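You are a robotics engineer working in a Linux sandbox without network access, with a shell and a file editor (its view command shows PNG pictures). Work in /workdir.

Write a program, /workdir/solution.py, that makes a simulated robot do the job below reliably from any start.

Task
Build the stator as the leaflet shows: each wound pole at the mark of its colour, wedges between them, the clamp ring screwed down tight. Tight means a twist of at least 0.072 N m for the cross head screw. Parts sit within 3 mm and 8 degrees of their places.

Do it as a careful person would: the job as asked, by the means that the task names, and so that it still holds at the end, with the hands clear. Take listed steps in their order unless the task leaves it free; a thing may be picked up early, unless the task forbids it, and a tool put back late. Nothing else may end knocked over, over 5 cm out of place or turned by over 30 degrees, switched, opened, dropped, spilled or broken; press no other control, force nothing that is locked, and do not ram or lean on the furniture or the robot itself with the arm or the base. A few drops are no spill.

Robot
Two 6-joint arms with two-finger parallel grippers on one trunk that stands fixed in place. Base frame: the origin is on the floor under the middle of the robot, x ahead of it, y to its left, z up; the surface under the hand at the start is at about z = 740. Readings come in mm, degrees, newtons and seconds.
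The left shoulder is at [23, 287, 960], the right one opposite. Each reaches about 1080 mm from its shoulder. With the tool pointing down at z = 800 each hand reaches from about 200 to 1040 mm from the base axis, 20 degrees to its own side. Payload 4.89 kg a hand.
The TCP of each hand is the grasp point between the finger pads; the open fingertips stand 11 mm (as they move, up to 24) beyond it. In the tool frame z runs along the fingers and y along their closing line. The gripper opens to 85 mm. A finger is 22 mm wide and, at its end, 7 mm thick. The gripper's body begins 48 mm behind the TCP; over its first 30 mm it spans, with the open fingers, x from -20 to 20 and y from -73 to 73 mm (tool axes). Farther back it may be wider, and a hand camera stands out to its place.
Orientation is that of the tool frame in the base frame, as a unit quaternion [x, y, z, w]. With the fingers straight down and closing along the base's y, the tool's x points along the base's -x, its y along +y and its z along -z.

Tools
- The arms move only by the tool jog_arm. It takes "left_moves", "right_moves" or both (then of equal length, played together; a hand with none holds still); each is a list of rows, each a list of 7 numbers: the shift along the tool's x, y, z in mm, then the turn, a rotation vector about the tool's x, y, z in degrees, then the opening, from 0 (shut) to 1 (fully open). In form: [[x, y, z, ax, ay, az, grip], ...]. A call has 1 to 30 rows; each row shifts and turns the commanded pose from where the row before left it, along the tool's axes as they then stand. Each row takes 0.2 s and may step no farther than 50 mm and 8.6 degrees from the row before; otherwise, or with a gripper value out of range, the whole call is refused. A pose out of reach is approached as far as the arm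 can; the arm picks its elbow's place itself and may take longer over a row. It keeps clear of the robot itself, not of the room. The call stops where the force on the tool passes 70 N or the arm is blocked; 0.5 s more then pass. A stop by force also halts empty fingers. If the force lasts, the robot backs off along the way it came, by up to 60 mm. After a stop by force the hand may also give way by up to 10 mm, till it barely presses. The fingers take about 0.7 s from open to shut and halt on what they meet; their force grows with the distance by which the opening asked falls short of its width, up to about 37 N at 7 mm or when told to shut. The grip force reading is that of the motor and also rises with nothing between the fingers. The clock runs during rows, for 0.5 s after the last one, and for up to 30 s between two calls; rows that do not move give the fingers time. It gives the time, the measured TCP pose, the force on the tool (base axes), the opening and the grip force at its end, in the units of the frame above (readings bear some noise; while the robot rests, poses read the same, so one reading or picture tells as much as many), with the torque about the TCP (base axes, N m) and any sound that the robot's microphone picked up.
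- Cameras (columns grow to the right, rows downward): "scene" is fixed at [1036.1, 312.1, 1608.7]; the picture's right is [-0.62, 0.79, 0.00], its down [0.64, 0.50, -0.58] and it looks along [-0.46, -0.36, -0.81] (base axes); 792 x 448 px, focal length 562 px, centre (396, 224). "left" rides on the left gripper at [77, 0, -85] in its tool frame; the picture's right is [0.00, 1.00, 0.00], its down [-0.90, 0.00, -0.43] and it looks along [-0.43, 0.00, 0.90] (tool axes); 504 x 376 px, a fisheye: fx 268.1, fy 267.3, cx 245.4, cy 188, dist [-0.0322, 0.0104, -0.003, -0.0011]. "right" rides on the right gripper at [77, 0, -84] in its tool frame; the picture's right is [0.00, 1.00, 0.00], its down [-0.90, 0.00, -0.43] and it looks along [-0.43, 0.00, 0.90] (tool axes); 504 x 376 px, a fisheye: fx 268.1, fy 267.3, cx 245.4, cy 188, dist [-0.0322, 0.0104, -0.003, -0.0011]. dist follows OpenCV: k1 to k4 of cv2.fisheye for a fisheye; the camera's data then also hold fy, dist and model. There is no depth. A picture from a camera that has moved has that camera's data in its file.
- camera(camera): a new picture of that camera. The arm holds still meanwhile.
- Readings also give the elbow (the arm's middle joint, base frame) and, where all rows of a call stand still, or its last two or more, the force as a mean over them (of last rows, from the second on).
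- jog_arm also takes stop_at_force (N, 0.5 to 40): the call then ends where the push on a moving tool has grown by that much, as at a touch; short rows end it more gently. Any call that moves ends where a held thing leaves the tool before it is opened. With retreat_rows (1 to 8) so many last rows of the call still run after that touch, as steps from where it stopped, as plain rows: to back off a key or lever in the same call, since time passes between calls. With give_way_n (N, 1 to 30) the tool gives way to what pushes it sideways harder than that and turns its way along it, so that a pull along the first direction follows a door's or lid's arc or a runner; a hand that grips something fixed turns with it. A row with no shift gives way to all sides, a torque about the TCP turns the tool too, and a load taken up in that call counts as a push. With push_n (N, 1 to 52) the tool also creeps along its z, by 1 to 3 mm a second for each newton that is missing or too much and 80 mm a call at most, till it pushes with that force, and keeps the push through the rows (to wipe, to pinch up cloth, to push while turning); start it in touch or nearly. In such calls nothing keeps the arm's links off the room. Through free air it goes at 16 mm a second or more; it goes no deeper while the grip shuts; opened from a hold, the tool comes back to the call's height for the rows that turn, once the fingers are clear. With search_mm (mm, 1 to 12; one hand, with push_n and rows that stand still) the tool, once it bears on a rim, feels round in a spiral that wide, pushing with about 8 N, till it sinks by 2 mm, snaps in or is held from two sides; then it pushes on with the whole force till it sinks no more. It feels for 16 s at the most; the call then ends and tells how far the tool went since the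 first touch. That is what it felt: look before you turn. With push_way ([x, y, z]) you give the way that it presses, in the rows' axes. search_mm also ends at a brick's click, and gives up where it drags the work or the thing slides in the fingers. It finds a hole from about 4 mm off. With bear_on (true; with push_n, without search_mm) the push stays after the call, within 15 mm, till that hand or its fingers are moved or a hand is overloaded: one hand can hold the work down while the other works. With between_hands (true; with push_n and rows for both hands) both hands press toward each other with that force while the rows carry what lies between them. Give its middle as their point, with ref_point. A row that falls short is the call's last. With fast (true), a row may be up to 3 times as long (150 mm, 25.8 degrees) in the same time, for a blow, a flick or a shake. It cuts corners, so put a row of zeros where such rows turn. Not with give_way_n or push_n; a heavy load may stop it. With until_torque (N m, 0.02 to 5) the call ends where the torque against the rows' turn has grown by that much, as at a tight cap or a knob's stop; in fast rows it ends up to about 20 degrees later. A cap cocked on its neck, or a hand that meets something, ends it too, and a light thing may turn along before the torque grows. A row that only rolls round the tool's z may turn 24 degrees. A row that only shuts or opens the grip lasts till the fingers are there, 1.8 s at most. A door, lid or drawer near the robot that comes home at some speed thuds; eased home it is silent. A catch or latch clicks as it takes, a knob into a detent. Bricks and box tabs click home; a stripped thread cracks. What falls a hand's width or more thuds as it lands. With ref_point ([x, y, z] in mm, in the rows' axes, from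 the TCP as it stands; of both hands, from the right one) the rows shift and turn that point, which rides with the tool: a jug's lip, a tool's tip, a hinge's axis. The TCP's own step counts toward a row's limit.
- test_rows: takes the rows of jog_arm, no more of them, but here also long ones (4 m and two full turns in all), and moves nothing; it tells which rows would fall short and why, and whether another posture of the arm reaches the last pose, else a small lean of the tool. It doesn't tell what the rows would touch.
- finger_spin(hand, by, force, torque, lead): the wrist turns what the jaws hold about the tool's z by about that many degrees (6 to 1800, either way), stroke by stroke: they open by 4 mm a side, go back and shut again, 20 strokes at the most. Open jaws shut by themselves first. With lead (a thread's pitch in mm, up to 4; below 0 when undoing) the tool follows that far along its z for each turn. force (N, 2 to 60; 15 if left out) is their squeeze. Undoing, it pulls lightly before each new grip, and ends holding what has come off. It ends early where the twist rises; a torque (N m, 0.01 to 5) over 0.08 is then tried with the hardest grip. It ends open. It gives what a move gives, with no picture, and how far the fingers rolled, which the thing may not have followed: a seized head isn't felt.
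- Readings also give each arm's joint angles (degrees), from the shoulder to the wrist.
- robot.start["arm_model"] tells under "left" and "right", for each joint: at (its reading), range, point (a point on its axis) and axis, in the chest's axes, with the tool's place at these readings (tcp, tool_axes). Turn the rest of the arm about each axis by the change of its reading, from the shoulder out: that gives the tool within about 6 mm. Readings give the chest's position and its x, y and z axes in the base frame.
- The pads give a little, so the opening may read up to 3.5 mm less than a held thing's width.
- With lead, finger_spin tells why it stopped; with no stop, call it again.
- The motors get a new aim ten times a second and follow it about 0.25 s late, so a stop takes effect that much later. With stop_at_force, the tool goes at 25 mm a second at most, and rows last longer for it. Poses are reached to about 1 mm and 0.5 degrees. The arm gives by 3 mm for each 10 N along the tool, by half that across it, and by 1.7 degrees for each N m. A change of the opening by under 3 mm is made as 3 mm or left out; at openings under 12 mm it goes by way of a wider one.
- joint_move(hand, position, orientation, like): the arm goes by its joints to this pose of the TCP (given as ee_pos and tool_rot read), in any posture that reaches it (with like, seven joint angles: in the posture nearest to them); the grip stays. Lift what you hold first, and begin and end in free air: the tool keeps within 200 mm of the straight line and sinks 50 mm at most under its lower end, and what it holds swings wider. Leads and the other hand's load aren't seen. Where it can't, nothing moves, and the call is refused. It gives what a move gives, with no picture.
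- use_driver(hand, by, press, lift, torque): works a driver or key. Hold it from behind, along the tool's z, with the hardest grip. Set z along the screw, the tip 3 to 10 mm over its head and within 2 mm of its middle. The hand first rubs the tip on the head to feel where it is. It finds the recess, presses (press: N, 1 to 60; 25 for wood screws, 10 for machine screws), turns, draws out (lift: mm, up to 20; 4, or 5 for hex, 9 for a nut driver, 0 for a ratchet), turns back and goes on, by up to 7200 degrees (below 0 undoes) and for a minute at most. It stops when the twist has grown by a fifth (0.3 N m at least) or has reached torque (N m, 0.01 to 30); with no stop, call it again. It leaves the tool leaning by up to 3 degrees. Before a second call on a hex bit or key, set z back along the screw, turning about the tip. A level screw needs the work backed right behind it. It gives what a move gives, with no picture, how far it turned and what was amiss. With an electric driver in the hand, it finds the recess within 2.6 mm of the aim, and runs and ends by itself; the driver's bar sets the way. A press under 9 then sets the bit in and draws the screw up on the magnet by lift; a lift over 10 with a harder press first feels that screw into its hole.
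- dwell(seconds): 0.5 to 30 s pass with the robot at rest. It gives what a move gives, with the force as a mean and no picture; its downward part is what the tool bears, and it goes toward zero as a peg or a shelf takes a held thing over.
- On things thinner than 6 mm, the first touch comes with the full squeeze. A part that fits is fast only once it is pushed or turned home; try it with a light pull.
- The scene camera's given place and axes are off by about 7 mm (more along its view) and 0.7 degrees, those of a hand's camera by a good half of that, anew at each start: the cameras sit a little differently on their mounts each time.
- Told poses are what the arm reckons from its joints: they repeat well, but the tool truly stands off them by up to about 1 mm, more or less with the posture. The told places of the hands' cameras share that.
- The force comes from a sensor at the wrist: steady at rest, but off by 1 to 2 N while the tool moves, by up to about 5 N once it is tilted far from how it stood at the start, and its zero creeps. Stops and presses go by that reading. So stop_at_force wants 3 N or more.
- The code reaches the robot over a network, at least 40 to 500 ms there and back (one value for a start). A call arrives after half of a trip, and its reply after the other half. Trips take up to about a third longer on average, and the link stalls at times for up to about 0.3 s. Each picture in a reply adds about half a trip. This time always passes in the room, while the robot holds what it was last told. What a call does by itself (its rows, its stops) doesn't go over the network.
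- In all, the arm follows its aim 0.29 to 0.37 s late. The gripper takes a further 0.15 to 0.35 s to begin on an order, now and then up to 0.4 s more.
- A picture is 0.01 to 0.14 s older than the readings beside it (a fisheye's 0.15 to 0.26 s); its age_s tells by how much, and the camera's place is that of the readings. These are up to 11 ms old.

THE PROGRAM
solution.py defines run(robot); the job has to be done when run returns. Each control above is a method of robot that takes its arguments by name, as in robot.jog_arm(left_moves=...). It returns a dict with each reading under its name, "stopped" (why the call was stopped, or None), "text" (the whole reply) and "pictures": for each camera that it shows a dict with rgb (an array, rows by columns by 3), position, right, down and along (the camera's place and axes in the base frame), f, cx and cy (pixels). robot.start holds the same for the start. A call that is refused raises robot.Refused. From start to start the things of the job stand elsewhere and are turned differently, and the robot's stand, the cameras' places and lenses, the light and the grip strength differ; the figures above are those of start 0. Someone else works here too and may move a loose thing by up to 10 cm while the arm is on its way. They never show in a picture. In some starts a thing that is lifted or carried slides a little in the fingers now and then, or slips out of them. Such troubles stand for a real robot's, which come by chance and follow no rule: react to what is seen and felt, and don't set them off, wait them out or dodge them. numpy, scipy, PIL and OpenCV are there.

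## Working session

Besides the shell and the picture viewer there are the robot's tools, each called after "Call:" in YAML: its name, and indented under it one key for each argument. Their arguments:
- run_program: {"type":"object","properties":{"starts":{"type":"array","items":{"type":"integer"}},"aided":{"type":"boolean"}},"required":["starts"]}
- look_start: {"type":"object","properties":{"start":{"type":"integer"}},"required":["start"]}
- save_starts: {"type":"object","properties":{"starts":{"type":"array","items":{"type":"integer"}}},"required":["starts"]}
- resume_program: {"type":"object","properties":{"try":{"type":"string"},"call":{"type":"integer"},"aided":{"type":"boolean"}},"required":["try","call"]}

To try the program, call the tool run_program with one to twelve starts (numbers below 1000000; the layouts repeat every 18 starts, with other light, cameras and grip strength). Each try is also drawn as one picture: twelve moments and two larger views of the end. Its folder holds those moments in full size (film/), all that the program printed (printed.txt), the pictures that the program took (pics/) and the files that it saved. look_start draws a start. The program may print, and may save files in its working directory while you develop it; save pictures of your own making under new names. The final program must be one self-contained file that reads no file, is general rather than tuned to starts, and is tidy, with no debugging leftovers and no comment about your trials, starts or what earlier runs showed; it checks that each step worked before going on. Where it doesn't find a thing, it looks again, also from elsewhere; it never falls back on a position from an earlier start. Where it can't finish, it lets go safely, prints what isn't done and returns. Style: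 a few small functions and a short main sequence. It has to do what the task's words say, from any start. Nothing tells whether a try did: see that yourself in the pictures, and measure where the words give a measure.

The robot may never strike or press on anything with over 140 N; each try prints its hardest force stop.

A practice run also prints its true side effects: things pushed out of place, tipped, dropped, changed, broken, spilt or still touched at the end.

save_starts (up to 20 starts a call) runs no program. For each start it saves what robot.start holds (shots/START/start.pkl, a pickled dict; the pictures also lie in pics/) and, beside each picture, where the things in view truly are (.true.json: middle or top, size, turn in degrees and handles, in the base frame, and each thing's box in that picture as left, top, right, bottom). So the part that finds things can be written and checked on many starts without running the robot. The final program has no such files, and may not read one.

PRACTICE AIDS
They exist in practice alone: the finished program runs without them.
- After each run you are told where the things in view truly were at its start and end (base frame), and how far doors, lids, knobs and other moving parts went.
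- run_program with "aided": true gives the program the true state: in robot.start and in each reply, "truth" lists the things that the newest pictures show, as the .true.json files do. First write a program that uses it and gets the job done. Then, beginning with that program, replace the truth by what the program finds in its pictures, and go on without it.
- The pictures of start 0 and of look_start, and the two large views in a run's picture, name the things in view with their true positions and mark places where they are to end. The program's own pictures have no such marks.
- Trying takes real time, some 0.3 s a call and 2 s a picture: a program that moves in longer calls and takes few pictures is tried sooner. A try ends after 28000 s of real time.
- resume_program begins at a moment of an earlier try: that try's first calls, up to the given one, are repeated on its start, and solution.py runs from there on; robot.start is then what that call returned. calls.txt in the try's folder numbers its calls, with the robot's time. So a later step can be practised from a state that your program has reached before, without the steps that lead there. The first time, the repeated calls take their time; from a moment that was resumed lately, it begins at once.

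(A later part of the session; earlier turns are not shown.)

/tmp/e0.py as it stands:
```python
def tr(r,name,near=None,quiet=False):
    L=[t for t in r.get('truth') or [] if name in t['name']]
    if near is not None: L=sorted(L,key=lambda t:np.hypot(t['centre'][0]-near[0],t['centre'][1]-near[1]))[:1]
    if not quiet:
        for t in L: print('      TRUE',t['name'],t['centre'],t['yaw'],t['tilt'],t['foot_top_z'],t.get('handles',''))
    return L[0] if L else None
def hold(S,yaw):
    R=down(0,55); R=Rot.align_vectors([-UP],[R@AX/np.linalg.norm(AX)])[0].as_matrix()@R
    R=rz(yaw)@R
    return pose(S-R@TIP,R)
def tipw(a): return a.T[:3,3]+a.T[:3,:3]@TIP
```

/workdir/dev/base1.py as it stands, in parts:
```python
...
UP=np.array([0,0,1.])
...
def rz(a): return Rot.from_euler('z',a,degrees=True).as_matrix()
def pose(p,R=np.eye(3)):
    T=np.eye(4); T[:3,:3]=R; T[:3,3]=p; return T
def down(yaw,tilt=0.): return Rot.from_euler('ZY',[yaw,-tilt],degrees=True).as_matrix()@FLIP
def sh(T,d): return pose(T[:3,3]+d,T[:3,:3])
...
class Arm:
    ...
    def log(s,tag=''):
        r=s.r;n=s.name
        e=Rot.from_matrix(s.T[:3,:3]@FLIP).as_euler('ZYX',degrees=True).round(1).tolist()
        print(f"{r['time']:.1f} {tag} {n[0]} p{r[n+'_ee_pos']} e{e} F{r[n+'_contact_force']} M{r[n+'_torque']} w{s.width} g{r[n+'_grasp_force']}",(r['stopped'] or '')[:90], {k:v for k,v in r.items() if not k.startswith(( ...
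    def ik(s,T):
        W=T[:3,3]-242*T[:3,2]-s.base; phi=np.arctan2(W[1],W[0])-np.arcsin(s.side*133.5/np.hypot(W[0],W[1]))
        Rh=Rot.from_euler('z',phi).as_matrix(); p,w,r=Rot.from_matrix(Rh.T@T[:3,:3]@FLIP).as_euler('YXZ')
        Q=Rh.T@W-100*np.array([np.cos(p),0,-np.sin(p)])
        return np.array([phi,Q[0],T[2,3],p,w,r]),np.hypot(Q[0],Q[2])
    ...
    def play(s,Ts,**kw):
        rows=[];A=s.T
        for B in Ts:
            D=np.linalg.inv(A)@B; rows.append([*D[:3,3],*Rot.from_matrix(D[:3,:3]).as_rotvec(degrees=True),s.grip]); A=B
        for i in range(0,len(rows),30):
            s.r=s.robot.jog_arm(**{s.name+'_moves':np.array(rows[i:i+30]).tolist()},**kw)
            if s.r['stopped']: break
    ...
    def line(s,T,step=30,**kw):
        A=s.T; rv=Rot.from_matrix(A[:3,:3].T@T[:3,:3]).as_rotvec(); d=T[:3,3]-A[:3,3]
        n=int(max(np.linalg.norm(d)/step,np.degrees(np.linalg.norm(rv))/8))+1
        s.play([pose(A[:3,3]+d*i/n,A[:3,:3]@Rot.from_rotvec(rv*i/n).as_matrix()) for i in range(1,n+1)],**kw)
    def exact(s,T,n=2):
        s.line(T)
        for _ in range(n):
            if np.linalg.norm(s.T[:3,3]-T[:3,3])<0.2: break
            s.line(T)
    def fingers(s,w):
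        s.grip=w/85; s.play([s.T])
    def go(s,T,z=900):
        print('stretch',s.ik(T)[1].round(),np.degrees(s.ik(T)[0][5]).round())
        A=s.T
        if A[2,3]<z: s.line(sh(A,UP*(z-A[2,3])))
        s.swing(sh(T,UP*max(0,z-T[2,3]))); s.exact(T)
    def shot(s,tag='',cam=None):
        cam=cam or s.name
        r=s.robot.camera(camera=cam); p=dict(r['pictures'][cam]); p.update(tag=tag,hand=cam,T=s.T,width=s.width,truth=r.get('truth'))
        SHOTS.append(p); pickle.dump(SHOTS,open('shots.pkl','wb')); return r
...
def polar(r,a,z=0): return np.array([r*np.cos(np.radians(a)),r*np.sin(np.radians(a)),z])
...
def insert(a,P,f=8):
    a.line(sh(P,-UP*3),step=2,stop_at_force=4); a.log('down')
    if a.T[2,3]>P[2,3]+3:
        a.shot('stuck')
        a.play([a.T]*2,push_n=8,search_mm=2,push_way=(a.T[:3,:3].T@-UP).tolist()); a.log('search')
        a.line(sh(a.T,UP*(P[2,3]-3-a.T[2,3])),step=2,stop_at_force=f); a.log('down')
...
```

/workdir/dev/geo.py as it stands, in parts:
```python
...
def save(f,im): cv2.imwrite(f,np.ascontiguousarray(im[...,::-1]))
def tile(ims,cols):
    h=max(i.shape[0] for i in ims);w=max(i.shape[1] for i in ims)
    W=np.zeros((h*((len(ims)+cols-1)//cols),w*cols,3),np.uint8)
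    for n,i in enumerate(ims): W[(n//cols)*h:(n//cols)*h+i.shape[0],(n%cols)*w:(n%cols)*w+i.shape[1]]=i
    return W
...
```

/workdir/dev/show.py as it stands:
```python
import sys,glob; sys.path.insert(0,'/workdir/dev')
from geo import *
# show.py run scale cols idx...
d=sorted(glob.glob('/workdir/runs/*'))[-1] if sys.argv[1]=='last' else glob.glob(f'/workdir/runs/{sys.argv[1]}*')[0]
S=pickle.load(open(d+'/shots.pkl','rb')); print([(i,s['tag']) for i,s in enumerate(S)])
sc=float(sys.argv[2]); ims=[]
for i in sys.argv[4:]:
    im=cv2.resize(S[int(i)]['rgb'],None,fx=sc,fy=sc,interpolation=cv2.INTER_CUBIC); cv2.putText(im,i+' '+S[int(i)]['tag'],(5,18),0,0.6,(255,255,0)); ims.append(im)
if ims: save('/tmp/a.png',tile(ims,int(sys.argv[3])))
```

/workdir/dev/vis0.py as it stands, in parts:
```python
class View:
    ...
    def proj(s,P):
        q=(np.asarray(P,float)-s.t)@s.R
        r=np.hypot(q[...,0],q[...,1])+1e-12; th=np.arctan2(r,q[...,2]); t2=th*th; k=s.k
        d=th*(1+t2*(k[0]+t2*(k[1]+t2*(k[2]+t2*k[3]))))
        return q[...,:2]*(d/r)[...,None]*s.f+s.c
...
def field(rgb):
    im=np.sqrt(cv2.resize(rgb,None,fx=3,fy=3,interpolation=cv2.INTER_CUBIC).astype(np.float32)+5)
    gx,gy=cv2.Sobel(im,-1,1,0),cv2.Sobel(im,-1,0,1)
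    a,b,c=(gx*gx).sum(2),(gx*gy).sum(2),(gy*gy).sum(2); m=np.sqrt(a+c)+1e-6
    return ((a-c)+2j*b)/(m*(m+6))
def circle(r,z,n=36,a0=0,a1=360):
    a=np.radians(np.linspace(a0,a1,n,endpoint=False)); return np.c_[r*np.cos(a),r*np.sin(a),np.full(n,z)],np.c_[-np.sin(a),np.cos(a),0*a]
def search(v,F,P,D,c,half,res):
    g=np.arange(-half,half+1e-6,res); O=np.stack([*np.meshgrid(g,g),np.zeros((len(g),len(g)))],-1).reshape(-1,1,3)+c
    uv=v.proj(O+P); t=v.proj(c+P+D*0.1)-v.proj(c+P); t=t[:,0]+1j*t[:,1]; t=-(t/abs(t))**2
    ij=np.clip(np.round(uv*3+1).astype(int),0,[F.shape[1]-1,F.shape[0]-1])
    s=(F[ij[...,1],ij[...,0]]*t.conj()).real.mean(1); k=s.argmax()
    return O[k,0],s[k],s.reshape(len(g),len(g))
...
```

Call:
resume_program:
  try: "runs/009_start1"
  call: 83
  aided: true

```text
start 1: the program ran to its end; ended at 206 s after 39 calls; force stops 0; side effects: st driver is still touched; picture: runs/013_start1/film.png
truly, at the start (base frame, mm): insulating disc middle [818.0, -200.0, 749.0], turned 121.0 degrees; red wound pole middle [754.0, 17.0, 768.0], turned -112.0 degrees; yellow wound pole middle [802.0, -80.0, 768.0], turned -70.0 degrees; blue wound pole middle [950.0, -95.0, 768.0], turned -57.0 degrees; red wound pole middle [862.0, -67.0, 768.0], turned -67.0 degrees; yellow wound pole middle [743.0, 95.0, 768.0], turned -119.0 degrees; blue wound pole middle [920.0, 66.0, 768.0], turned -103.0 degrees; slot wedge middle [500.0, 6.0, 771.0], turned -90.0 degrees; slot wedge middle [450.0, 6.0, 771.0], turned -90.0 degrees; slot wedge middle [400.0, 6.0, 771.0], turned -90.0 degrees; slot wedge middle [500.0, -44.0, 771.0], turned -90.0 degrees; slot wedge middle [450.0, -44.0, 771.0], turned -90.0 degrees; slot wedge middle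 [400.0, -44.0, 771.0], turned -90.0 degrees; clamp ring middle [453.0, -192.0, 745.0], turned -114.0 degrees; cross head screw middle [506.0, 75.0, 753.0], turned -180.0 degrees; cross head screw middle [470.0, 75.0, 753.0], turned -180.0 degrees
truly, at the end (base frame, mm): insulating disc middle [818.0, -200.0, 749.0], turned 121.0 degrees; red wound pole middle [754.0, 17.0, 768.0], turned -112.0 degrees; yellow wound pole middle [802.0, -80.0, 768.0], turned -70.0 degrees; blue wound pole middle [950.0, -95.0, 768.0], turned -57.0 degrees; red wound pole middle [862.0, -67.0, 768.0], turned -67.0 degrees; yellow wound pole middle [743.0, 95.0, 768.0], turned -119.0 degrees; blue wound pole middle [920.0, 66.0, 768.0], turned -103.0 degrees; slot wedge middle [500.0, 6.0, 771.0], turned -90.0 degrees; slot wedge middle [450.0, 6.0, 771.0], turned -90.0 degrees; slot wedge middle [400.0, 6.0, 771.0], turned -90.0 degrees; slot wedge middle [500.0, -44.0, 771.0], turned -90.0 degrees; slot wedge middle [450.0, -44.0, 771.0], turned -90.0 degrees; slot wedge middle [400.0, -44.0, 771.0], turned -90.0 degrees; clamp ring middle [668.0, -111.0, 793.0], turned -60.0 degrees; cross head screw middle [726.0, -77.0, 792.0], turned -148.0 degrees; cross head screw middle [594.0, -77.0, 794.0], turned 150.0 degrees
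stretch 594.0 7.0
176.6 shut 160 r p[948.3, -180.3, 908.5] e[14.5, -55.1, 0.4] F[-2.2, 0.1, 0.9] M[0.05, -0.1, -0.08] w32.4 g22.5  
182.4 shut 145 r p[948.4, -180.3, 892.4] e[14.6, -55.1, 0.3] F[-2.1, -0.2, 0.5] M[-0.02, -0.15, -0.08] w32.0 g22.1  
188.9 shut 115 r p[947.7, -179.2, 863.2] e[15.5, -54.8, -0.1] F[-3.0, 2.1, 0.5] M[0.21, -0.1, -0.05] w27.1 g22.3  
194.8 shut 130 r p[947.9, -179.7, 878.0] e[15.4, -55.3, -0.1] F[-2.4, 0.0, 0.6] M[-0.05, -0.18, -0.16] w29.9 g22.4  
TIP [106.96859285   5.48869296  79.13150064]
197.0 up r p[948.1, -179.5, 934.8] e[15.4, -55.3, -0.1] F[-2.5, -0.2, -0.2] M[0.02, -0.12, -0.12] w29.9 g22.7  
198.7 up r p[948.5, -179.6, 965.6] e[15.4, -55.3, -0.1] F[-2.5, -0.2, -0.4] M[0.03, -0.16, -0.12] w29.9 g22.7  
stretch 514.0 55.0
205.4 over r p[725.0, -81.4, 942.3] e[73.7, -55.1, -4.2] F[-1.0, -0.1, -1.5] M[0.1, -0.14, -0.11] w29.7 g21.8  
[ 0.56116504 -0.8878698   8.1836485 ]
```

```bash
cd /workdir; python dev/show.py last 1.4 2 0 1 2 4; tail -3 runs/013*/calls.txt
```

```text
[(0, 'pre'), (1, 'held'), (2, 'up'), (3, 'up'), (4, 'over'), (5, 'scene')]
120 205.4 s jog_arm
121 205.5 s camera
122 205.7 s camera
```

View /tmp/a.png

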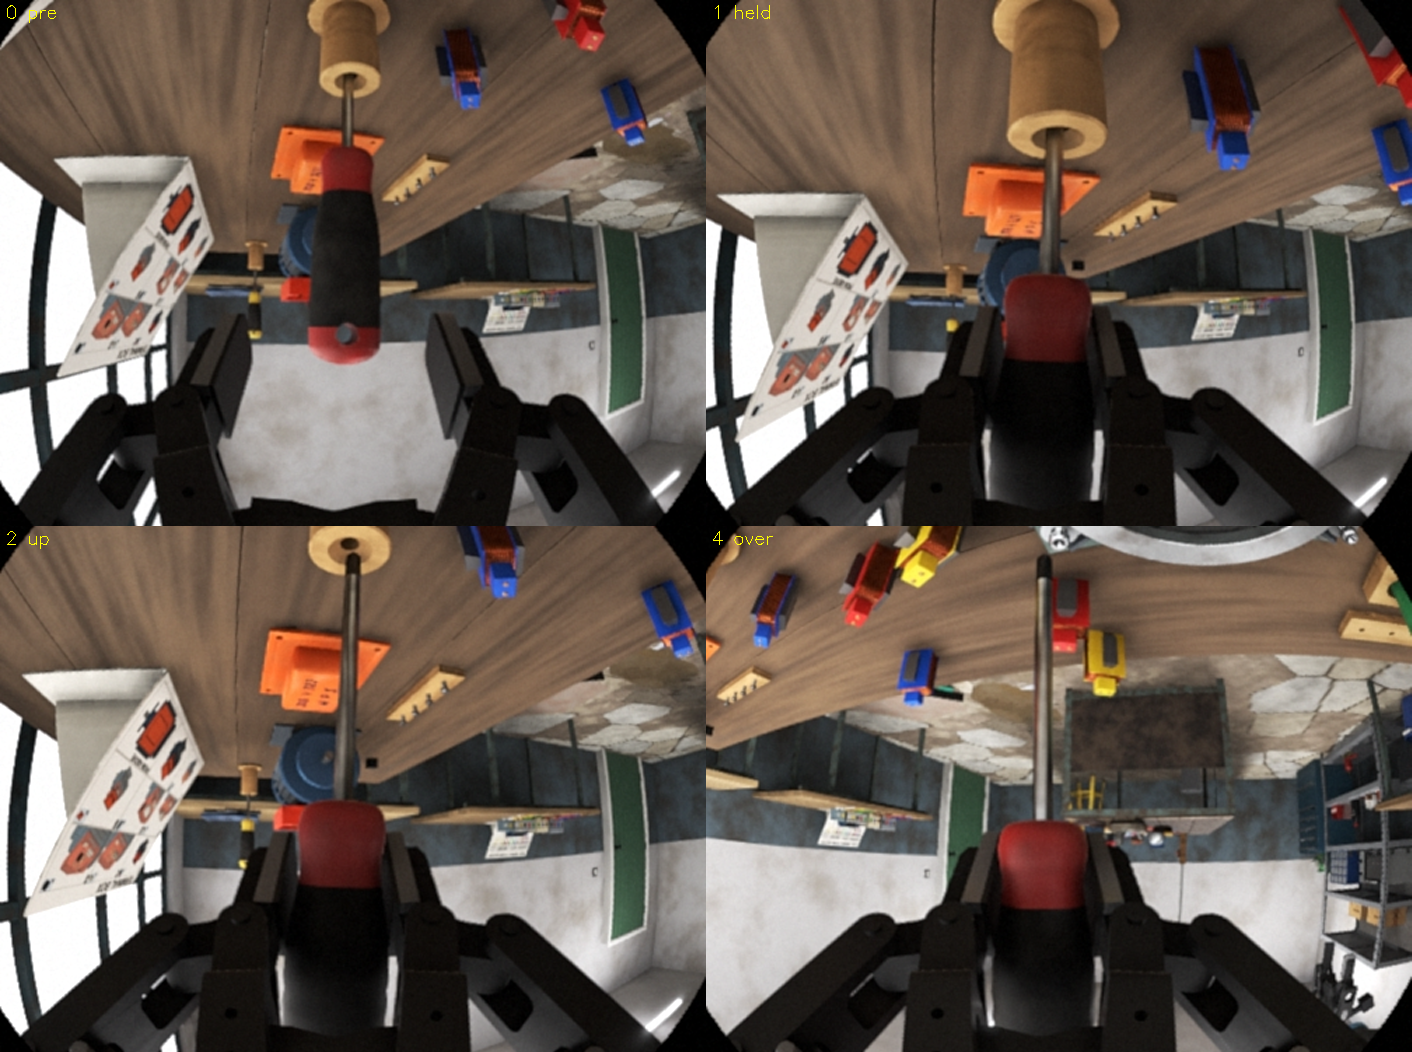

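```bash
cd /workdir; cat > /tmp/t.py <<'EOF'
exec(open('dev/base1.py').read())
class R0: start={'left_gripper_width':85,'left_grasp_force':0,'right_gripper_width':85,'right_grasp_force':0}
L,Rr=Arm(R0,'left'),Arm(R0,'right')
def rng(arm,P,z,th,Ln,g,lean=0):
    ok=[];best=1e9
    d=np.array(P)-arm.base[:2]; d=d/np.linalg.norm(d)
    Q=Rot.from_rotvec(np.radians(lean)*np.array([d[1],-d[0],0])).as_matrix()
    for yaw in range(-150,150,2):
        R=Q@down(yaw,th); tipt=np.array([g[0]+Ln*np.sin(np.radians(th)),0,g[1]+Ln*np.cos(np.radians(th))])
        T=pose(np.array([*P,z])-R@tipt,R); u,s=arm.ik(T); best=min(best,s)
        if s<808: ok.append(yaw)
    return (ok[-1]-ok[0] if ok else 0), round(best)
for th,Ln,g in [(35,175,(0,5)),(40,165,(0,8)),(45,160,(0,8)),(45,160,(-3,12)),(50,155,(-3,12)),(52,155,(-6,14)),(55,160,(0,10)),(60,160,(0,10))]:
    t=np.array([g[0]+Ln*np.sin(np.radians(th))-77,g[1]+Ln*np.cos(np.radians(th))+85]); ang=np.arctan2(t[0],t[1])+np.radians(25.4); v=188-267.3*ang*(1-.0322*ang**2)
    print(th,Ln,g,'v',round(v),'d',round(np.linalg.norm(t)),'| Bfar L',[rng(L,(941,-90),799,th,Ln,g,l) for l in (0,3,6,9)],'R',rng(Rr,(941,-90),799,th,Ln,g),'| Bpick R',rng(Rr,(927,199),803,th,Ln,g),'| 11',rng(L,(941,10),799,th,Ln,g),'| 5 pick',rng(Rr,(999,-177),803,th,Ln,g))
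EOF
python /tmp/t.py; python - <<'EOF'
import json,glob
for i in range(18):
    for f in glob.glob(f'/workdir/shots/{i}/pics/*.json'):
        if 'true' in f: continue
        d=json.load(open(f))
        if 'left' in f: print(i,{k:d[k] for k in d if k in('f','fy','cx','cy','dist')})
EOF
```

```text
35 175 (0, 5) v 44 d 235 | Bfar L [(38, 800), (70, 781), (94, 763), (114, 745)] R (128, 723) | Bpick R (0, 848) | 11 (102, 754) | 5 pick (102, 753)
40 165 (0, 8) v 36 d 221 | Bfar L [(66, 781), (88, 764), (104, 747), (120, 732)] R (136, 704) | Bpick R (0, 829) | 11 (112, 735) | 5 pick (114, 734)
45 160 (0, 8) v 25 d 209 | Bfar L [(80, 767), (96, 751), (110, 736), (124, 723)] R (140, 689) | Bpick R (0, 815) | 11 (120, 720) | 5 pick (122, 719)
45 160 (-3, 12) v 30 d 213 | Bfar L [(84, 762), (98, 746), (112, 731), (124, 718)] R (140, 684) | Bpick R (0, 810) | 11 (120, 715) | 5 pick (122, 714)
50 155 (-3, 12) v 20 d 200 | Bfar L [(92, 750), (104, 736), (116, 723), (126, 712)] R (144, 672) | Bpick R (36, 798) | 11 (126, 703) | 5 pick (126, 702)
52 155 (-6, 14) v 19 d 198 | Bfar L [(96, 742), (108, 729), (116, 717), (128, 706)] R (144, 664) | Bpick R (46, 791) | 11 (128, 696) | 5 pick (130, 694)
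55 160 (0, 10) v -3 d 194 | Bfar L [(94, 745), (106, 732), (116, 721), (126, 710)] R (144, 667) | Bpick R (44, 793) | 11 (128, 698) | 5 pick (128, 697)
60 160 (0, 10) v -17 d 186 | Bfar L [(98, 739), (106, 728), (116, 718), (124, 709)] R (148, 660) | Bpick R (50, 787) | 11 (128, 692) | 5 pick (130, 690)
0 {'f': 268.1, 'cx': 245.4, 'cy': 188.0, 'fy': 267.3, 'dist': [-0.0322, 0.0104, -0.003, -0.0011]}
1 {'f': 268.1, 'cx': 245.4, 'cy': 188.0, 'fy': 267.3, 'dist': [-0.0322, 0.0104, -0.003, -0.0011]}
2 {'f': 268.1, 'cx': 245.4, 'cy': 188.0, 'fy': 267.3, 'dist': [-0.0322, 0.0104, -0.003, -0.0011]}
3 {'f': 268.1, 'cx': 245.4, 'cy': 188.0, 'fy': 267.3, 'dist': [-0.0322, 0.0104, -0.003, -0.0011]}
4 {'f': 268.1, 'cx': 245.4, 'cy': 188.0, 'fy': 267.3, 'dist': [-0.0322, 0.0104, -0.003, -0.0011]}
5 {'f': 268.1, 'cx': 245.4, 'cy': 188.0, 'fy': 267.3, 'dist': [-0.0322, 0.0104, -0.003, -0.0011]}
6 {'f': 268.1, 'cx': 245.4, 'cy': 188.0, 'fy': 267.3, 'dist': [-0.0322, 0.0104, -0.003, -0.0011]}
7 {'f': 268.1, 'cx': 245.4, 'cy': 188.0, 'fy': 267.3, 'dist': [-0.0322, 0.0104, -0.003, -0.0011]}
8 {'f': 268.1, 'cx': 245.4, 'cy': 188.0, 'fy': 267.3, 'dist': [-0.0322, 0.0104, -0.003, -0.0011]}
9 {'f': 268.1, 'cx': 245.4, 'cy': 188.0, 'fy': 267.3, 'dist': [-0.0322, 0.0104, -0.003, -0.0011]}
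10 {'f': 268.1, 'cx': 245.4, 'cy': 188.0, 'fy': 267.3, 'dist': [-0.0322, 0.0104, -0.003, -0.0011]}
11 {'f': 268.1, 'cx': 245.4, 'cy': 188.0, 'fy': 267.3, 'dist': [-0.0322, 0.0104, -0.003, -0.0011]}
12 {'f': 268.1, 'cx': 245.4, 'cy': 188.0, 'fy': 267.3, 'dist': [-0.0322, 0.0104, -0.003, -0.0011]}
13 {'f': 268.1, 'cx': 245.4, 'cy': 188.0, 'fy': 267.3, 'dist': [-0.0322, 0.0104, -0.003, -0.0011]}
14 {'f': 268.1, 'cx': 245.4, 'cy': 188.0, 'fy': 267.3, 'dist': [-0.0322, 0.0104, -0.003, -0.0011]}
15 {'f': 268.1, 'cx': 245.4, 'cy': 188.0, 'fy': 267.3, 'dist': [-0.0322, 0.0104, -0.003, -0.0011]}
16 {'f': 268.1, 'cx': 245.4, 'cy': 188.0, 'fy': 267.3, 'dist': [-0.0322, 0.0104, -0.003, -0.0011]}
17 {'f': 268.1, 'cx': 245.4, 'cy': 188.0, 'fy': 267.3, 'dist': [-0.0322, 0.0104, -0.003, -0.0011]}
```

```bash
cd /workdir; sed -i 's/R=down(0,55)/R=down(0,48)/' /tmp/e0.py; cat > /tmp/e.py <<'EOF'
def run(robot):
    global TIP,AX
    a=Arm(robot,'right'); b=Arm(robot,'left')
    a.fingers(60)
    R=down(15,48); t0=np.array([952.3,-173.3,745]); ax=np.array([1,-7,183.]); ax/=np.linalg.norm(ax); g=np.array([-3,0,10.])
    G=lambda L: pose(t0+ax*L-R@g,R)
    a.go(sh(G(168),-R[:,2]*70),1000); a.shot('pre')
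    a.exact(G(168)); a.fingers(0); a.log(f'shut')
    a.shot('held')
    TIP=(np.linalg.inv(a.T)@[*t0,1])[:3]; AX=TIP-g; print('TIP',TIP)
    a.line(sh(a.T,UP*58),step=10); a.log('up'); a.shot('up')
    a.line(sh(a.T,UP*30),step=10); a.log('up'); a.shot('up')
    S=H+polar(76,30,801)
    a.go(hold(S+UP*8,70),1010); a.log('over'); a.shot('over'); print(tipw(a)-S)
EOF
cat dev/base1.py /tmp/e0.py /tmp/e.py > solution.py
```

```text
(no output)
```

Call:
resume_program:
  try: "runs/009_start1"
  call: 83
  aided: true

```text
start 1: the program ran to its end; ended at 186 s after 22 calls; force stops 0; side effects: st driver is still touched; picture: runs/014_start1/film.png
truly, at the start (base frame, mm): insulating disc middle [818.0, -200.0, 749.0], turned 121.0 degrees; red wound pole middle [754.0, 17.0, 768.0], turned -112.0 degrees; yellow wound pole middle [802.0, -80.0, 768.0], turned -70.0 degrees; blue wound pole middle [950.0, -95.0, 768.0], turned -57.0 degrees; red wound pole middle [862.0, -67.0, 768.0], turned -67.0 degrees; yellow wound pole middle [743.0, 95.0, 768.0], turned -119.0 degrees; blue wound pole middle [920.0, 66.0, 768.0], turned -103.0 degrees; slot wedge middle [500.0, 6.0, 771.0], turned -90.0 degrees; slot wedge middle [450.0, 6.0, 771.0], turned -90.0 degrees; slot wedge middle [400.0, 6.0, 771.0], turned -90.0 degrees; slot wedge middle [500.0, -44.0, 771.0], turned -90.0 degrees; slot wedge middle [450.0, -44.0, 771.0], turned -90.0 degrees; slot wedge middle [400.0, -44.0, 771.0], turned -90.0 degrees; clamp ring middle [453.0, -192.0, 745.0], turned -114.0 degrees; cross head screw middle [506.0, 75.0, 753.0], turned -180.0 degrees; cross head screw middle [470.0, 75.0, 753.0], turned -180.0 degrees
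truly, at the end (base frame, mm): insulating disc middle [818.0, -200.0, 749.0], turned 121.0 degrees; red wound pole middle [754.0, 17.0, 768.0], turned -112.0 degrees; yellow wound pole middle [802.0, -80.0, 768.0], turned -70.0 degrees; blue wound pole middle [950.0, -95.0, 768.0], turned -57.0 degrees; red wound pole middle [862.0, -67.0, 768.0], turned -67.0 degrees; yellow wound pole middle [743.0, 95.0, 768.0], turned -119.0 degrees; blue wound pole middle [920.0, 66.0, 768.0], turned -103.0 degrees; slot wedge middle [500.0, 6.0, 771.0], turned -90.0 degrees; slot wedge middle [450.0, 6.0, 771.0], turned -90.0 degrees; slot wedge middle [400.0, 6.0, 771.0], turned -90.0 degrees; slot wedge middle [500.0, -44.0, 771.0], turned -90.0 degrees; slot wedge middle [450.0, -44.0, 771.0], turned -90.0 degrees; slot wedge middle [400.0, -44.0, 771.0], turned -90.0 degrees; clamp ring middle [668.0, -111.0, 793.0], turned -60.0 degrees; cross head screw middle [726.0, -77.0, 792.0], turned -148.0 degrees; cross head screw middle [594.0, -77.0, 794.0], turned 150.0 degrees
stretch 610.0 8.0
175.0 shut r p[943.8, -182.8, 917.8] e[15.1, -48.3, 0.3] F[-2.8, 1.2, 0.4] M[0.09, -0.12, -0.09] w32.9 g23.2  
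TIP [121.89084741   6.35453375 122.98203616]
177.2 up r p[943.8, -182.5, 975.2] e[15.6, -48.2, -0.6] F[-2.0, 0.0, -0.5] M[-0.01, -0.17, -0.08] w32.4 g22.6  
178.9 up r p[944.2, -182.2, 1005.5] e[15.6, -48.2, -0.6] F[-1.6, -0.2, -0.6] M[0.03, -0.14, -0.07] w32.4 g23.1  
stretch 533.0 58.0
185.4 over r p[722.1, -85.6, 981.5] e[72.2, -47.9, -2.6] F[-0.1, 0.3, -1.8] M[0.06, -0.09, -0.03] w32.4 g22.7  
[-1.49381202  0.66662753  7.49270851]
```

```bash
cd /workdir; tail -3 runs/014*/calls.txt; python - <<'EOF'
import sys; sys.path.insert(0,'dev')
from geo import *
S=pickle.load(open('/workdir/runs/014_start1/shots.pkl','rb'))
ims=[cv2.resize(s['rgb'][0:190,205:290],None,fx=5,fy=5,interpolation=cv2.INTER_CUBIC) for s in S[1:]]
save('/tmp/a.png',tile(ims,4))
EOF
```

```text
103 184.4 s jog_arm
104 185.4 s jog_arm
105 185.5 s camera
```

View /tmp/a.png

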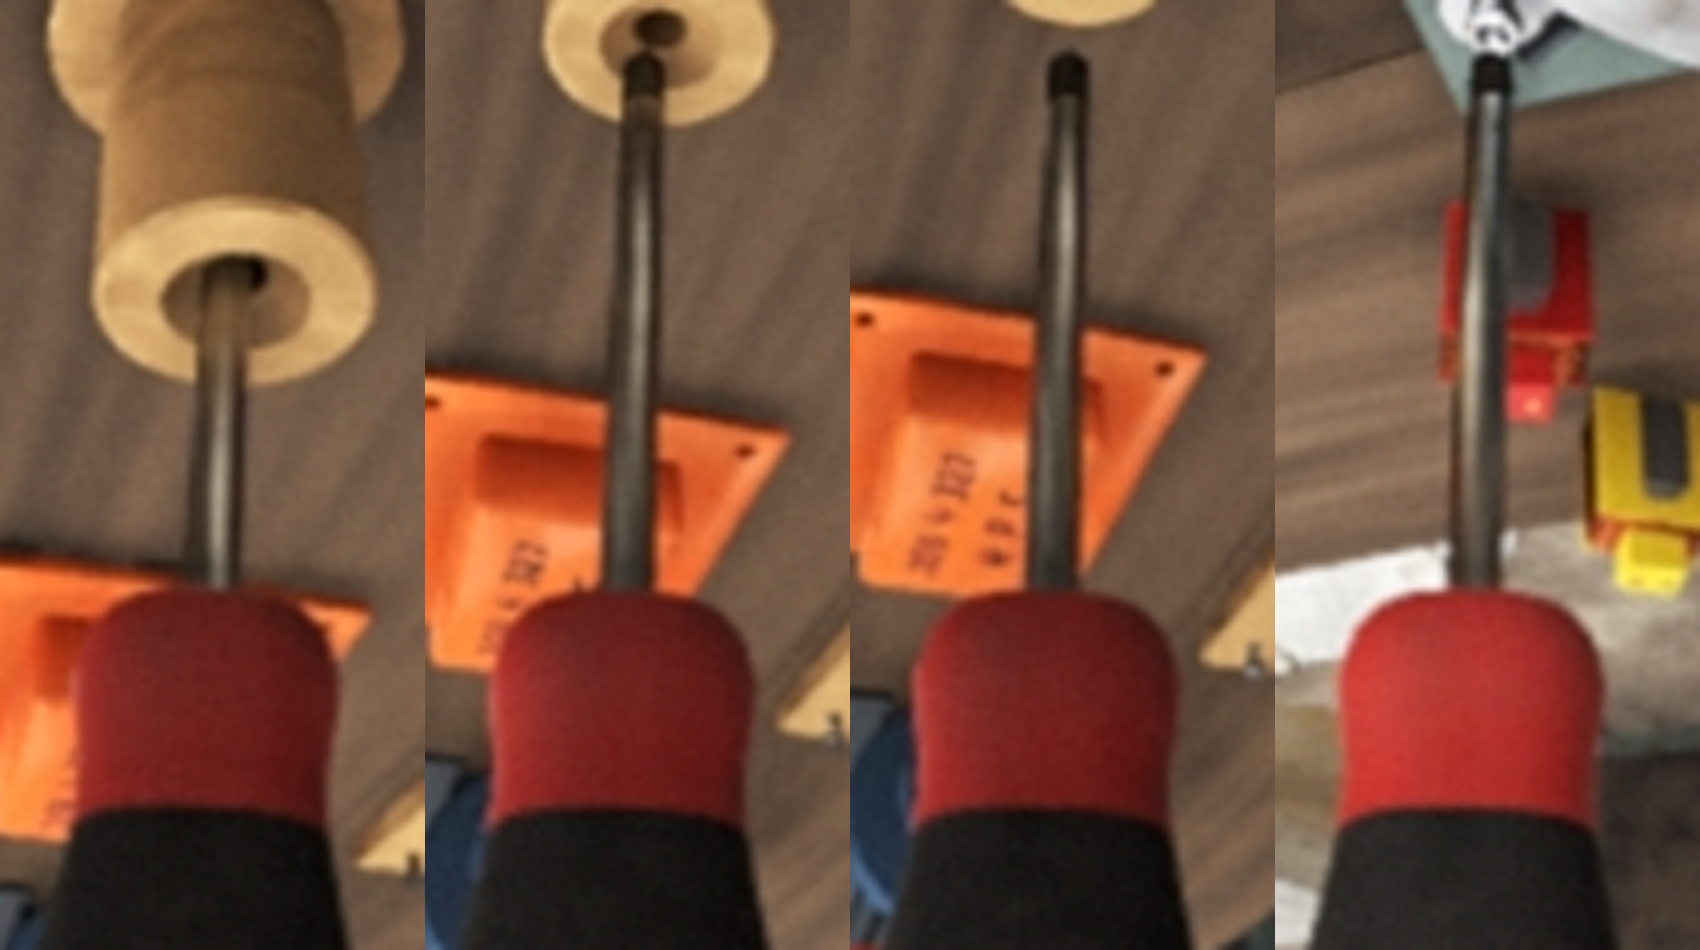

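```bash
cd /workdir; cat >> /tmp/e0.py <<'EOF'
TIP=np.array([121.89,6.35,122.98]); AX=TIP-[-3,0,10.]; WAY=(AX/np.linalg.norm(AX)).tolist()
def aim(a,P,yaw,n=3):
    for i in range(n):
        a.line(hold(P,yaw))
        if np.linalg.norm(tipw(a)-P)<0.45: break
EOF
cat > /tmp/e.py <<'EOF'
def run(robot):
    a=Arm(robot,'right'); b=Arm(robot,'left')
    S=H+polar(76,30,801)+[-0.95,2.4,0]
    Q=rz(72)
    for d in [(0,y) for y in range(-4,5)]+[(x,0) for x in range(-4,5)]:
        P=S+Q@[*d,0]
        aim(a,P+UP*3,70); p0=Q.T@(tipw(a)-S)
        a.line(sh(a.T,-UP*9),step=1.01,stop_at_force=3); p1=Q.T@(tipw(a)-S); f=a.r['right_contact_force']
        a.play([a.T]*4,push_n=8,push_way=WAY); p2=Q.T@(tipw(a)-S)
        print(d,p0.round(1),p1.round(1),p2.round(1),f,a.r['right_contact_force'],round(a.r['time']))
        a.line(sh(a.T,UP*7))
    a.shot('end')
EOF
cat dev/base1.py /tmp/e0.py /tmp/e.py > solution.py
```

```text
(no output)
```

Call:
resume_program:
  try: "runs/014_start1"
  call: 104
  aided: true

```text
start 1: the program ran to its end; ended at 321 s after 102 calls; force stops 0; side effects: st driver is still touched; picture: runs/015_start1/film.png
truly, at the start (base frame, mm): insulating disc middle [818.0, -200.0, 749.0], turned 121.0 degrees; red wound pole middle [754.0, 17.0, 768.0], turned -112.0 degrees; yellow wound pole middle [802.0, -80.0, 768.0], turned -70.0 degrees; blue wound pole middle [950.0, -95.0, 768.0], turned -57.0 degrees; red wound pole middle [862.0, -67.0, 768.0], turned -67.0 degrees; yellow wound pole middle [743.0, 95.0, 768.0], turned -119.0 degrees; blue wound pole middle [920.0, 66.0, 768.0], turned -103.0 degrees; slot wedge middle [500.0, 6.0, 771.0], turned -90.0 degrees; slot wedge middle [450.0, 6.0, 771.0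], turned -90.0 degrees; slot wedge middle [400.0, 6.0, 771.0], turned -90.0 degrees; slot wedge middle [500.0, -44.0, 771.0], turned -90.0 degrees; slot wedge middle [450.0, -44.0, 771.0], turned -90.0 degrees; slot wedge middle [400.0, -44.0, 771.0], turned -90.0 degrees; clamp ring middle [453.0, -192.0, 745.0], turned -114.0 degrees; cross head screw middle [506.0, 75.0, 753.0], turned -180.0 degrees; cross head screw middle [470.0, 75.0, 753.0], turned -180.0 degrees
truly, at the end (base frame, mm): insulating disc middle [818.0, -200.0, 749.0], turned 121.0 degrees; red wound pole middle [754.0, 17.0, 768.0], turned -112.0 degrees; yellow wound pole middle [802.0, -80.0, 768.0], turned -70.0 degrees; blue wound pole middle [950.0, -95.0, 768.0], turned -57.0 degrees; red wound pole middle [862.0, -67.0, 768.0], turned -67.0 degrees; yellow wound pole middle [743.0, 95.0, 768.0], turned -119.0 degrees; blue wound pole middle [920.0, 66.0, 768.0], turned -103.0 degrees; slot wedge middle [500.0, 6.0, 771.0], turned -90.0 degrees; slot wedge middle [450.0, 6.0, 771.0], turned -90.0 degrees; slot wedge middle [400.0, 6.0, 771.0], turned -90.0 degrees; slot wedge middle [500.0, -44.0, 771.0], turned -90.0 degrees; slot wedge middle [450.0, -44.0, 771.0], turned -90.0 degrees; slot wedge middle [400.0, -44.0, 771.0], turned -90.0 degrees; clamp ring middle [668.0, -111.0, 793.0], turned -60.0 degrees; cross head screw middle [726.0, -77.0, 792.0], turned -147.0 degrees; cross head screw middle [594.0, -77.0, 794.0], turned 150.0 degrees
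(0, -4) [-1.5 -3.7  2.7] [-1.3 -4.3 -1.2] [-1.1 -3.9 -1.3] [-0.4, 0.0, -0.3] [-1.8, 0.4, 7.4] 192
(0, -3) [-0.4 -1.5  2.9] [ 0.3 -2.4 -1.3] [-0.2 -2.1 -1.3] [0.1, 0.8, -0.4] [-1.0, 0.7, 7.7] 200
(0, -2) [-0.2 -2.1  3.3] [-0.3 -2.1 -1.5] [-0.2 -2.3 -1.4] [-0.1, -0.1, -0.3] [-0.8, -0.1, 7.4] 206
(0, -1) [ 0.4 -0.9  3.2] [ 1.1  0.5 -2.6] [ 1.1  0.9 -3.3] [-1.0, 0.7, -0.9] [-3.2, 0.1, 6.9] 212
(0, 0) [0.  0.4 2.8] [-0.   0.7 -2.4] [ 0.8  1.4 -3.3] [0.0, 0.6, -1.7] [-2.1, 0.9, 7.3] 220
(0, 1) [ 0.1 -0.1  2.4] [ 1.   1.5 -3. ] [ 0.6  1.4 -3.2] [-1.4, 0.9, -0.4] [-2.7, 0.2, 7.5] 228
(0, 2) [0.2 1.7 3.1] [ 0.9  1.6 -3.2] [ 0.9  1.8 -3.3] [0.2, 0.9, -0.4] [-0.5, -0.2, 7.9] 235
(0, 3) [0.1 2.1 2.2] [ 1.1  1.6 -3.4] [ 1.1  1.5 -3.5] [0.1, 0.6, -0.5] [-0.6, 0.1, 7.7] 243
(0, 4) [-0.6  3.2  3.2] [ 0.1  2.7 -2.9] [ 1.   2.6 -3.4] [0.3, 0.3, -1.8] [-0.2, 0.3, 7.6] 251
(-4, 0) [-4.  0.  3.] [-4.1 -0.  -1.3] [-4.   0.  -1.4] [0.1, 0.5, -0.5] [-1.1, 0.5, 7.3] 257
(-3, 0) [-2.8 -0.3  2.9] [-3.   0.1 -1.4] [-2.7  0.3 -1.4] [-0.1, 0.4, -0.4] [-1.6, 0.0, 7.6] 265
(-2, 0) [-2.1 -0.8  2.7] [-2.6 -1.5 -1.9] [-2.  -2.4 -7.3] [-0.4, -0.1, -0.6] [-0.1, -0.3, 11.4] 272
(-1, 0) [-0.5  0.1  3.6] [-0.3 -0.5 -2.1] [-1.1 -2.5 -7.3] [-0.3, 0.2, -0.8] [0.0, -0.4, 5.5] 280
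(0, 0) [-0.1  0.1  3. ] [-0.6 -0.7 -2.4] [-0.2 -2.2 -7.3] [0.1, 0.0, -2.0] [-0.5, -0.1, 10.6] 287
(1, 0) [ 1.1 -1.1  3.3] [ 1.2 -1.8 -5.6] [ 1.6 -2.  -7.3] [1.3, -0.3, -1.5] [0.3, -0.8, 6.9] 296
(2, 0) [2.5 0.1 3.8] [ 2.7 -0.9 -4. ] [ 2.4 -2.  -7.5] [0.6, 0.6, -0.6] [-0.2, 0.6, 7.4] 304
(3, 0) [ 2.3 -0.1  2.7] [ 2.6 -1.6 -6. ] [ 3.  -2.  -7.7] [1.6, -0.7, -1.2] [0.7, -1.4, 7.4] 312
(4, 0) [3.7 0.1 3.6] [ 5.3  0.4 -1.5] [ 4.9  0.8 -1.7] [-0.3, 0.6, 0.1] [-1.0, 1.5, 7.6] 320
```

```bash
cd /workdir; python - <<'EOF'
import sys; sys.path.insert(0,'dev')
from geo import *
S=pickle.load(open('/workdir/runs/014_start1/shots.pkl','rb'))[-1:]+pickle.load(open('/workdir/runs/015_start1/shots.pkl','rb'))
ims=[cv2.resize(s['rgb'][0:190,205:290],None,fx=5,fy=5,interpolation=cv2.INTER_CUBIC) for s in S]
save('/tmp/a.png',tile(ims,2))
EOF
```

```text
(no output)
```

View /tmp/a.png

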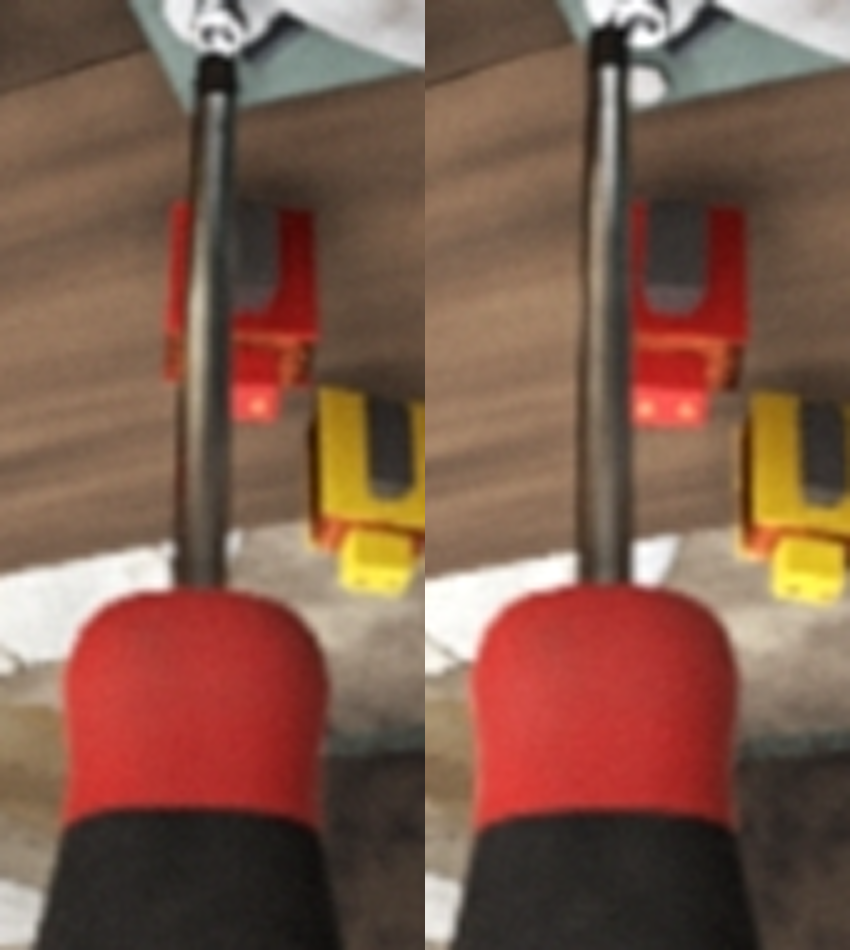

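```bash
cd /workdir; cat >> dev/vis0.py <<'EOF'
def strip(pts,step=1.):
    P=[];D=[]
    for a,b in zip(pts,pts[1:]):
        a,b=np.array(a,float),np.array(b,float); L=np.linalg.norm(b-a); n=max(1,round(L/step))
        P+=[a+(b-a)*(i+.5)/n for i in range(n)]; D+=[(b-a)/L]*n
    return np.array(P),np.array(D)
def cat(*L): return np.vstack([l[0] for l in L]),np.vstack([l[1] for l in L])
def find_tip(v,T,TIP,g,half=10):
    F=field(v.rgb); c=T[:3,3]+T[:3,:3]@TIP; G=T[:3,3]+T[:3,:3]@g
    for half,res in((half,.4),(2,.15)):
        ax=(G-c)/np.linalg.norm(G-c); s=np.cross(ax,c-v.t); s/=np.linalg.norm(s); n=np.cross(ax,s); n*=np.sign(n@(v.t-c))
        m=lambda pts,st:strip([x*s+z*ax+k*n for x,z,k in pts],st)
        P,D=cat(m([(-3,40,0),(-3,4,0)],2),m([(3,40,0),(3,4,0)],2),m([(-3,4,0),(-1,0,0),(1,0,0),(3,4,0)],.5),m([(-2,9,2),(2,9,2)],.5))
        c,sc,M=search(v,F,P,D,c,half,res)
    return c,sc,P
EOF
cat > /tmp/t.py <<'EOF'
import sys; sys.path.insert(0,'dev')
from geo import *
exec(open('dev/vis0.py').read())
ld=lambda n:pickle.load(open(f'/workdir/runs/{n}_start1/shots.pkl','rb'))
A=np.array([105.9,7.8,149.3]);B=np.array([107,5.5,79.1]);C=np.array([121.89,6.35,122.98])
L=[(s,A) for s in ld('011')[3:5]+ld('012')]+[(s,B) for s in ld('013')[2:5]]+[(s,C) for s in ld('014')[2:]+ld('015')]
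ims=[]
for s,TIP in L:
    v=View(s); c,sc,P=find_tip(v,s['T'],TIP,np.array([0,0,5.])); print((np.linalg.inv(s['T'])@[*c,1])[:3].round(1),v.proj(c).round(1),round(sc,2))
    im=cv2.resize(s['rgb'][0:70,225:275],None,fx=7,fy=7,interpolation=cv2.INTER_CUBIC)
    for p in (v.proj(P+c)-[225,0])*7+3: cv2.circle(im,tuple(np.round(p).astype(int)),1,(0,255,0))
    ims.append(im)
save('/tmp/a.png',tile(ims,5))
EOF
python /tmp/t.py
```

```text
[107.3   3.7 148.3] [250.6  35.6] 0.46
[111.    4.9 145.7] [251.6  31.9] 0.26
[106.8   3.8 148.9] [250.2  36.5] 0.37
[107.2   3.6 148.6] [249.7  36.2] 0.43
[107.7   3.4 148.3] [249.2  35.5] 0.49
[107.2   0.8 148.7] [246.5  35.9] 0.35
[109.    1.6 147.5] [247.2  34.6] 0.47
[112.7   3.8 144.7] [250.7  29.5] 0.29
[109.1   3.6  76.1] [251.7  18.4] 0.44
[109.1   3.7  76. ] [251.6  18.4] 0.42
[108.8  -2.6  77.1] [240.8  19.2] 0.36
[125.    2.4 119.6] [248.1   9.9] 0.45
[125.    1.7 119.6] [247.9   9.8] 0.45
[124.6   1.5 120.2] [247.5   9.9] 0.39
[126.9  -3.5 118. ] [241.1   7.5] 0.37
```

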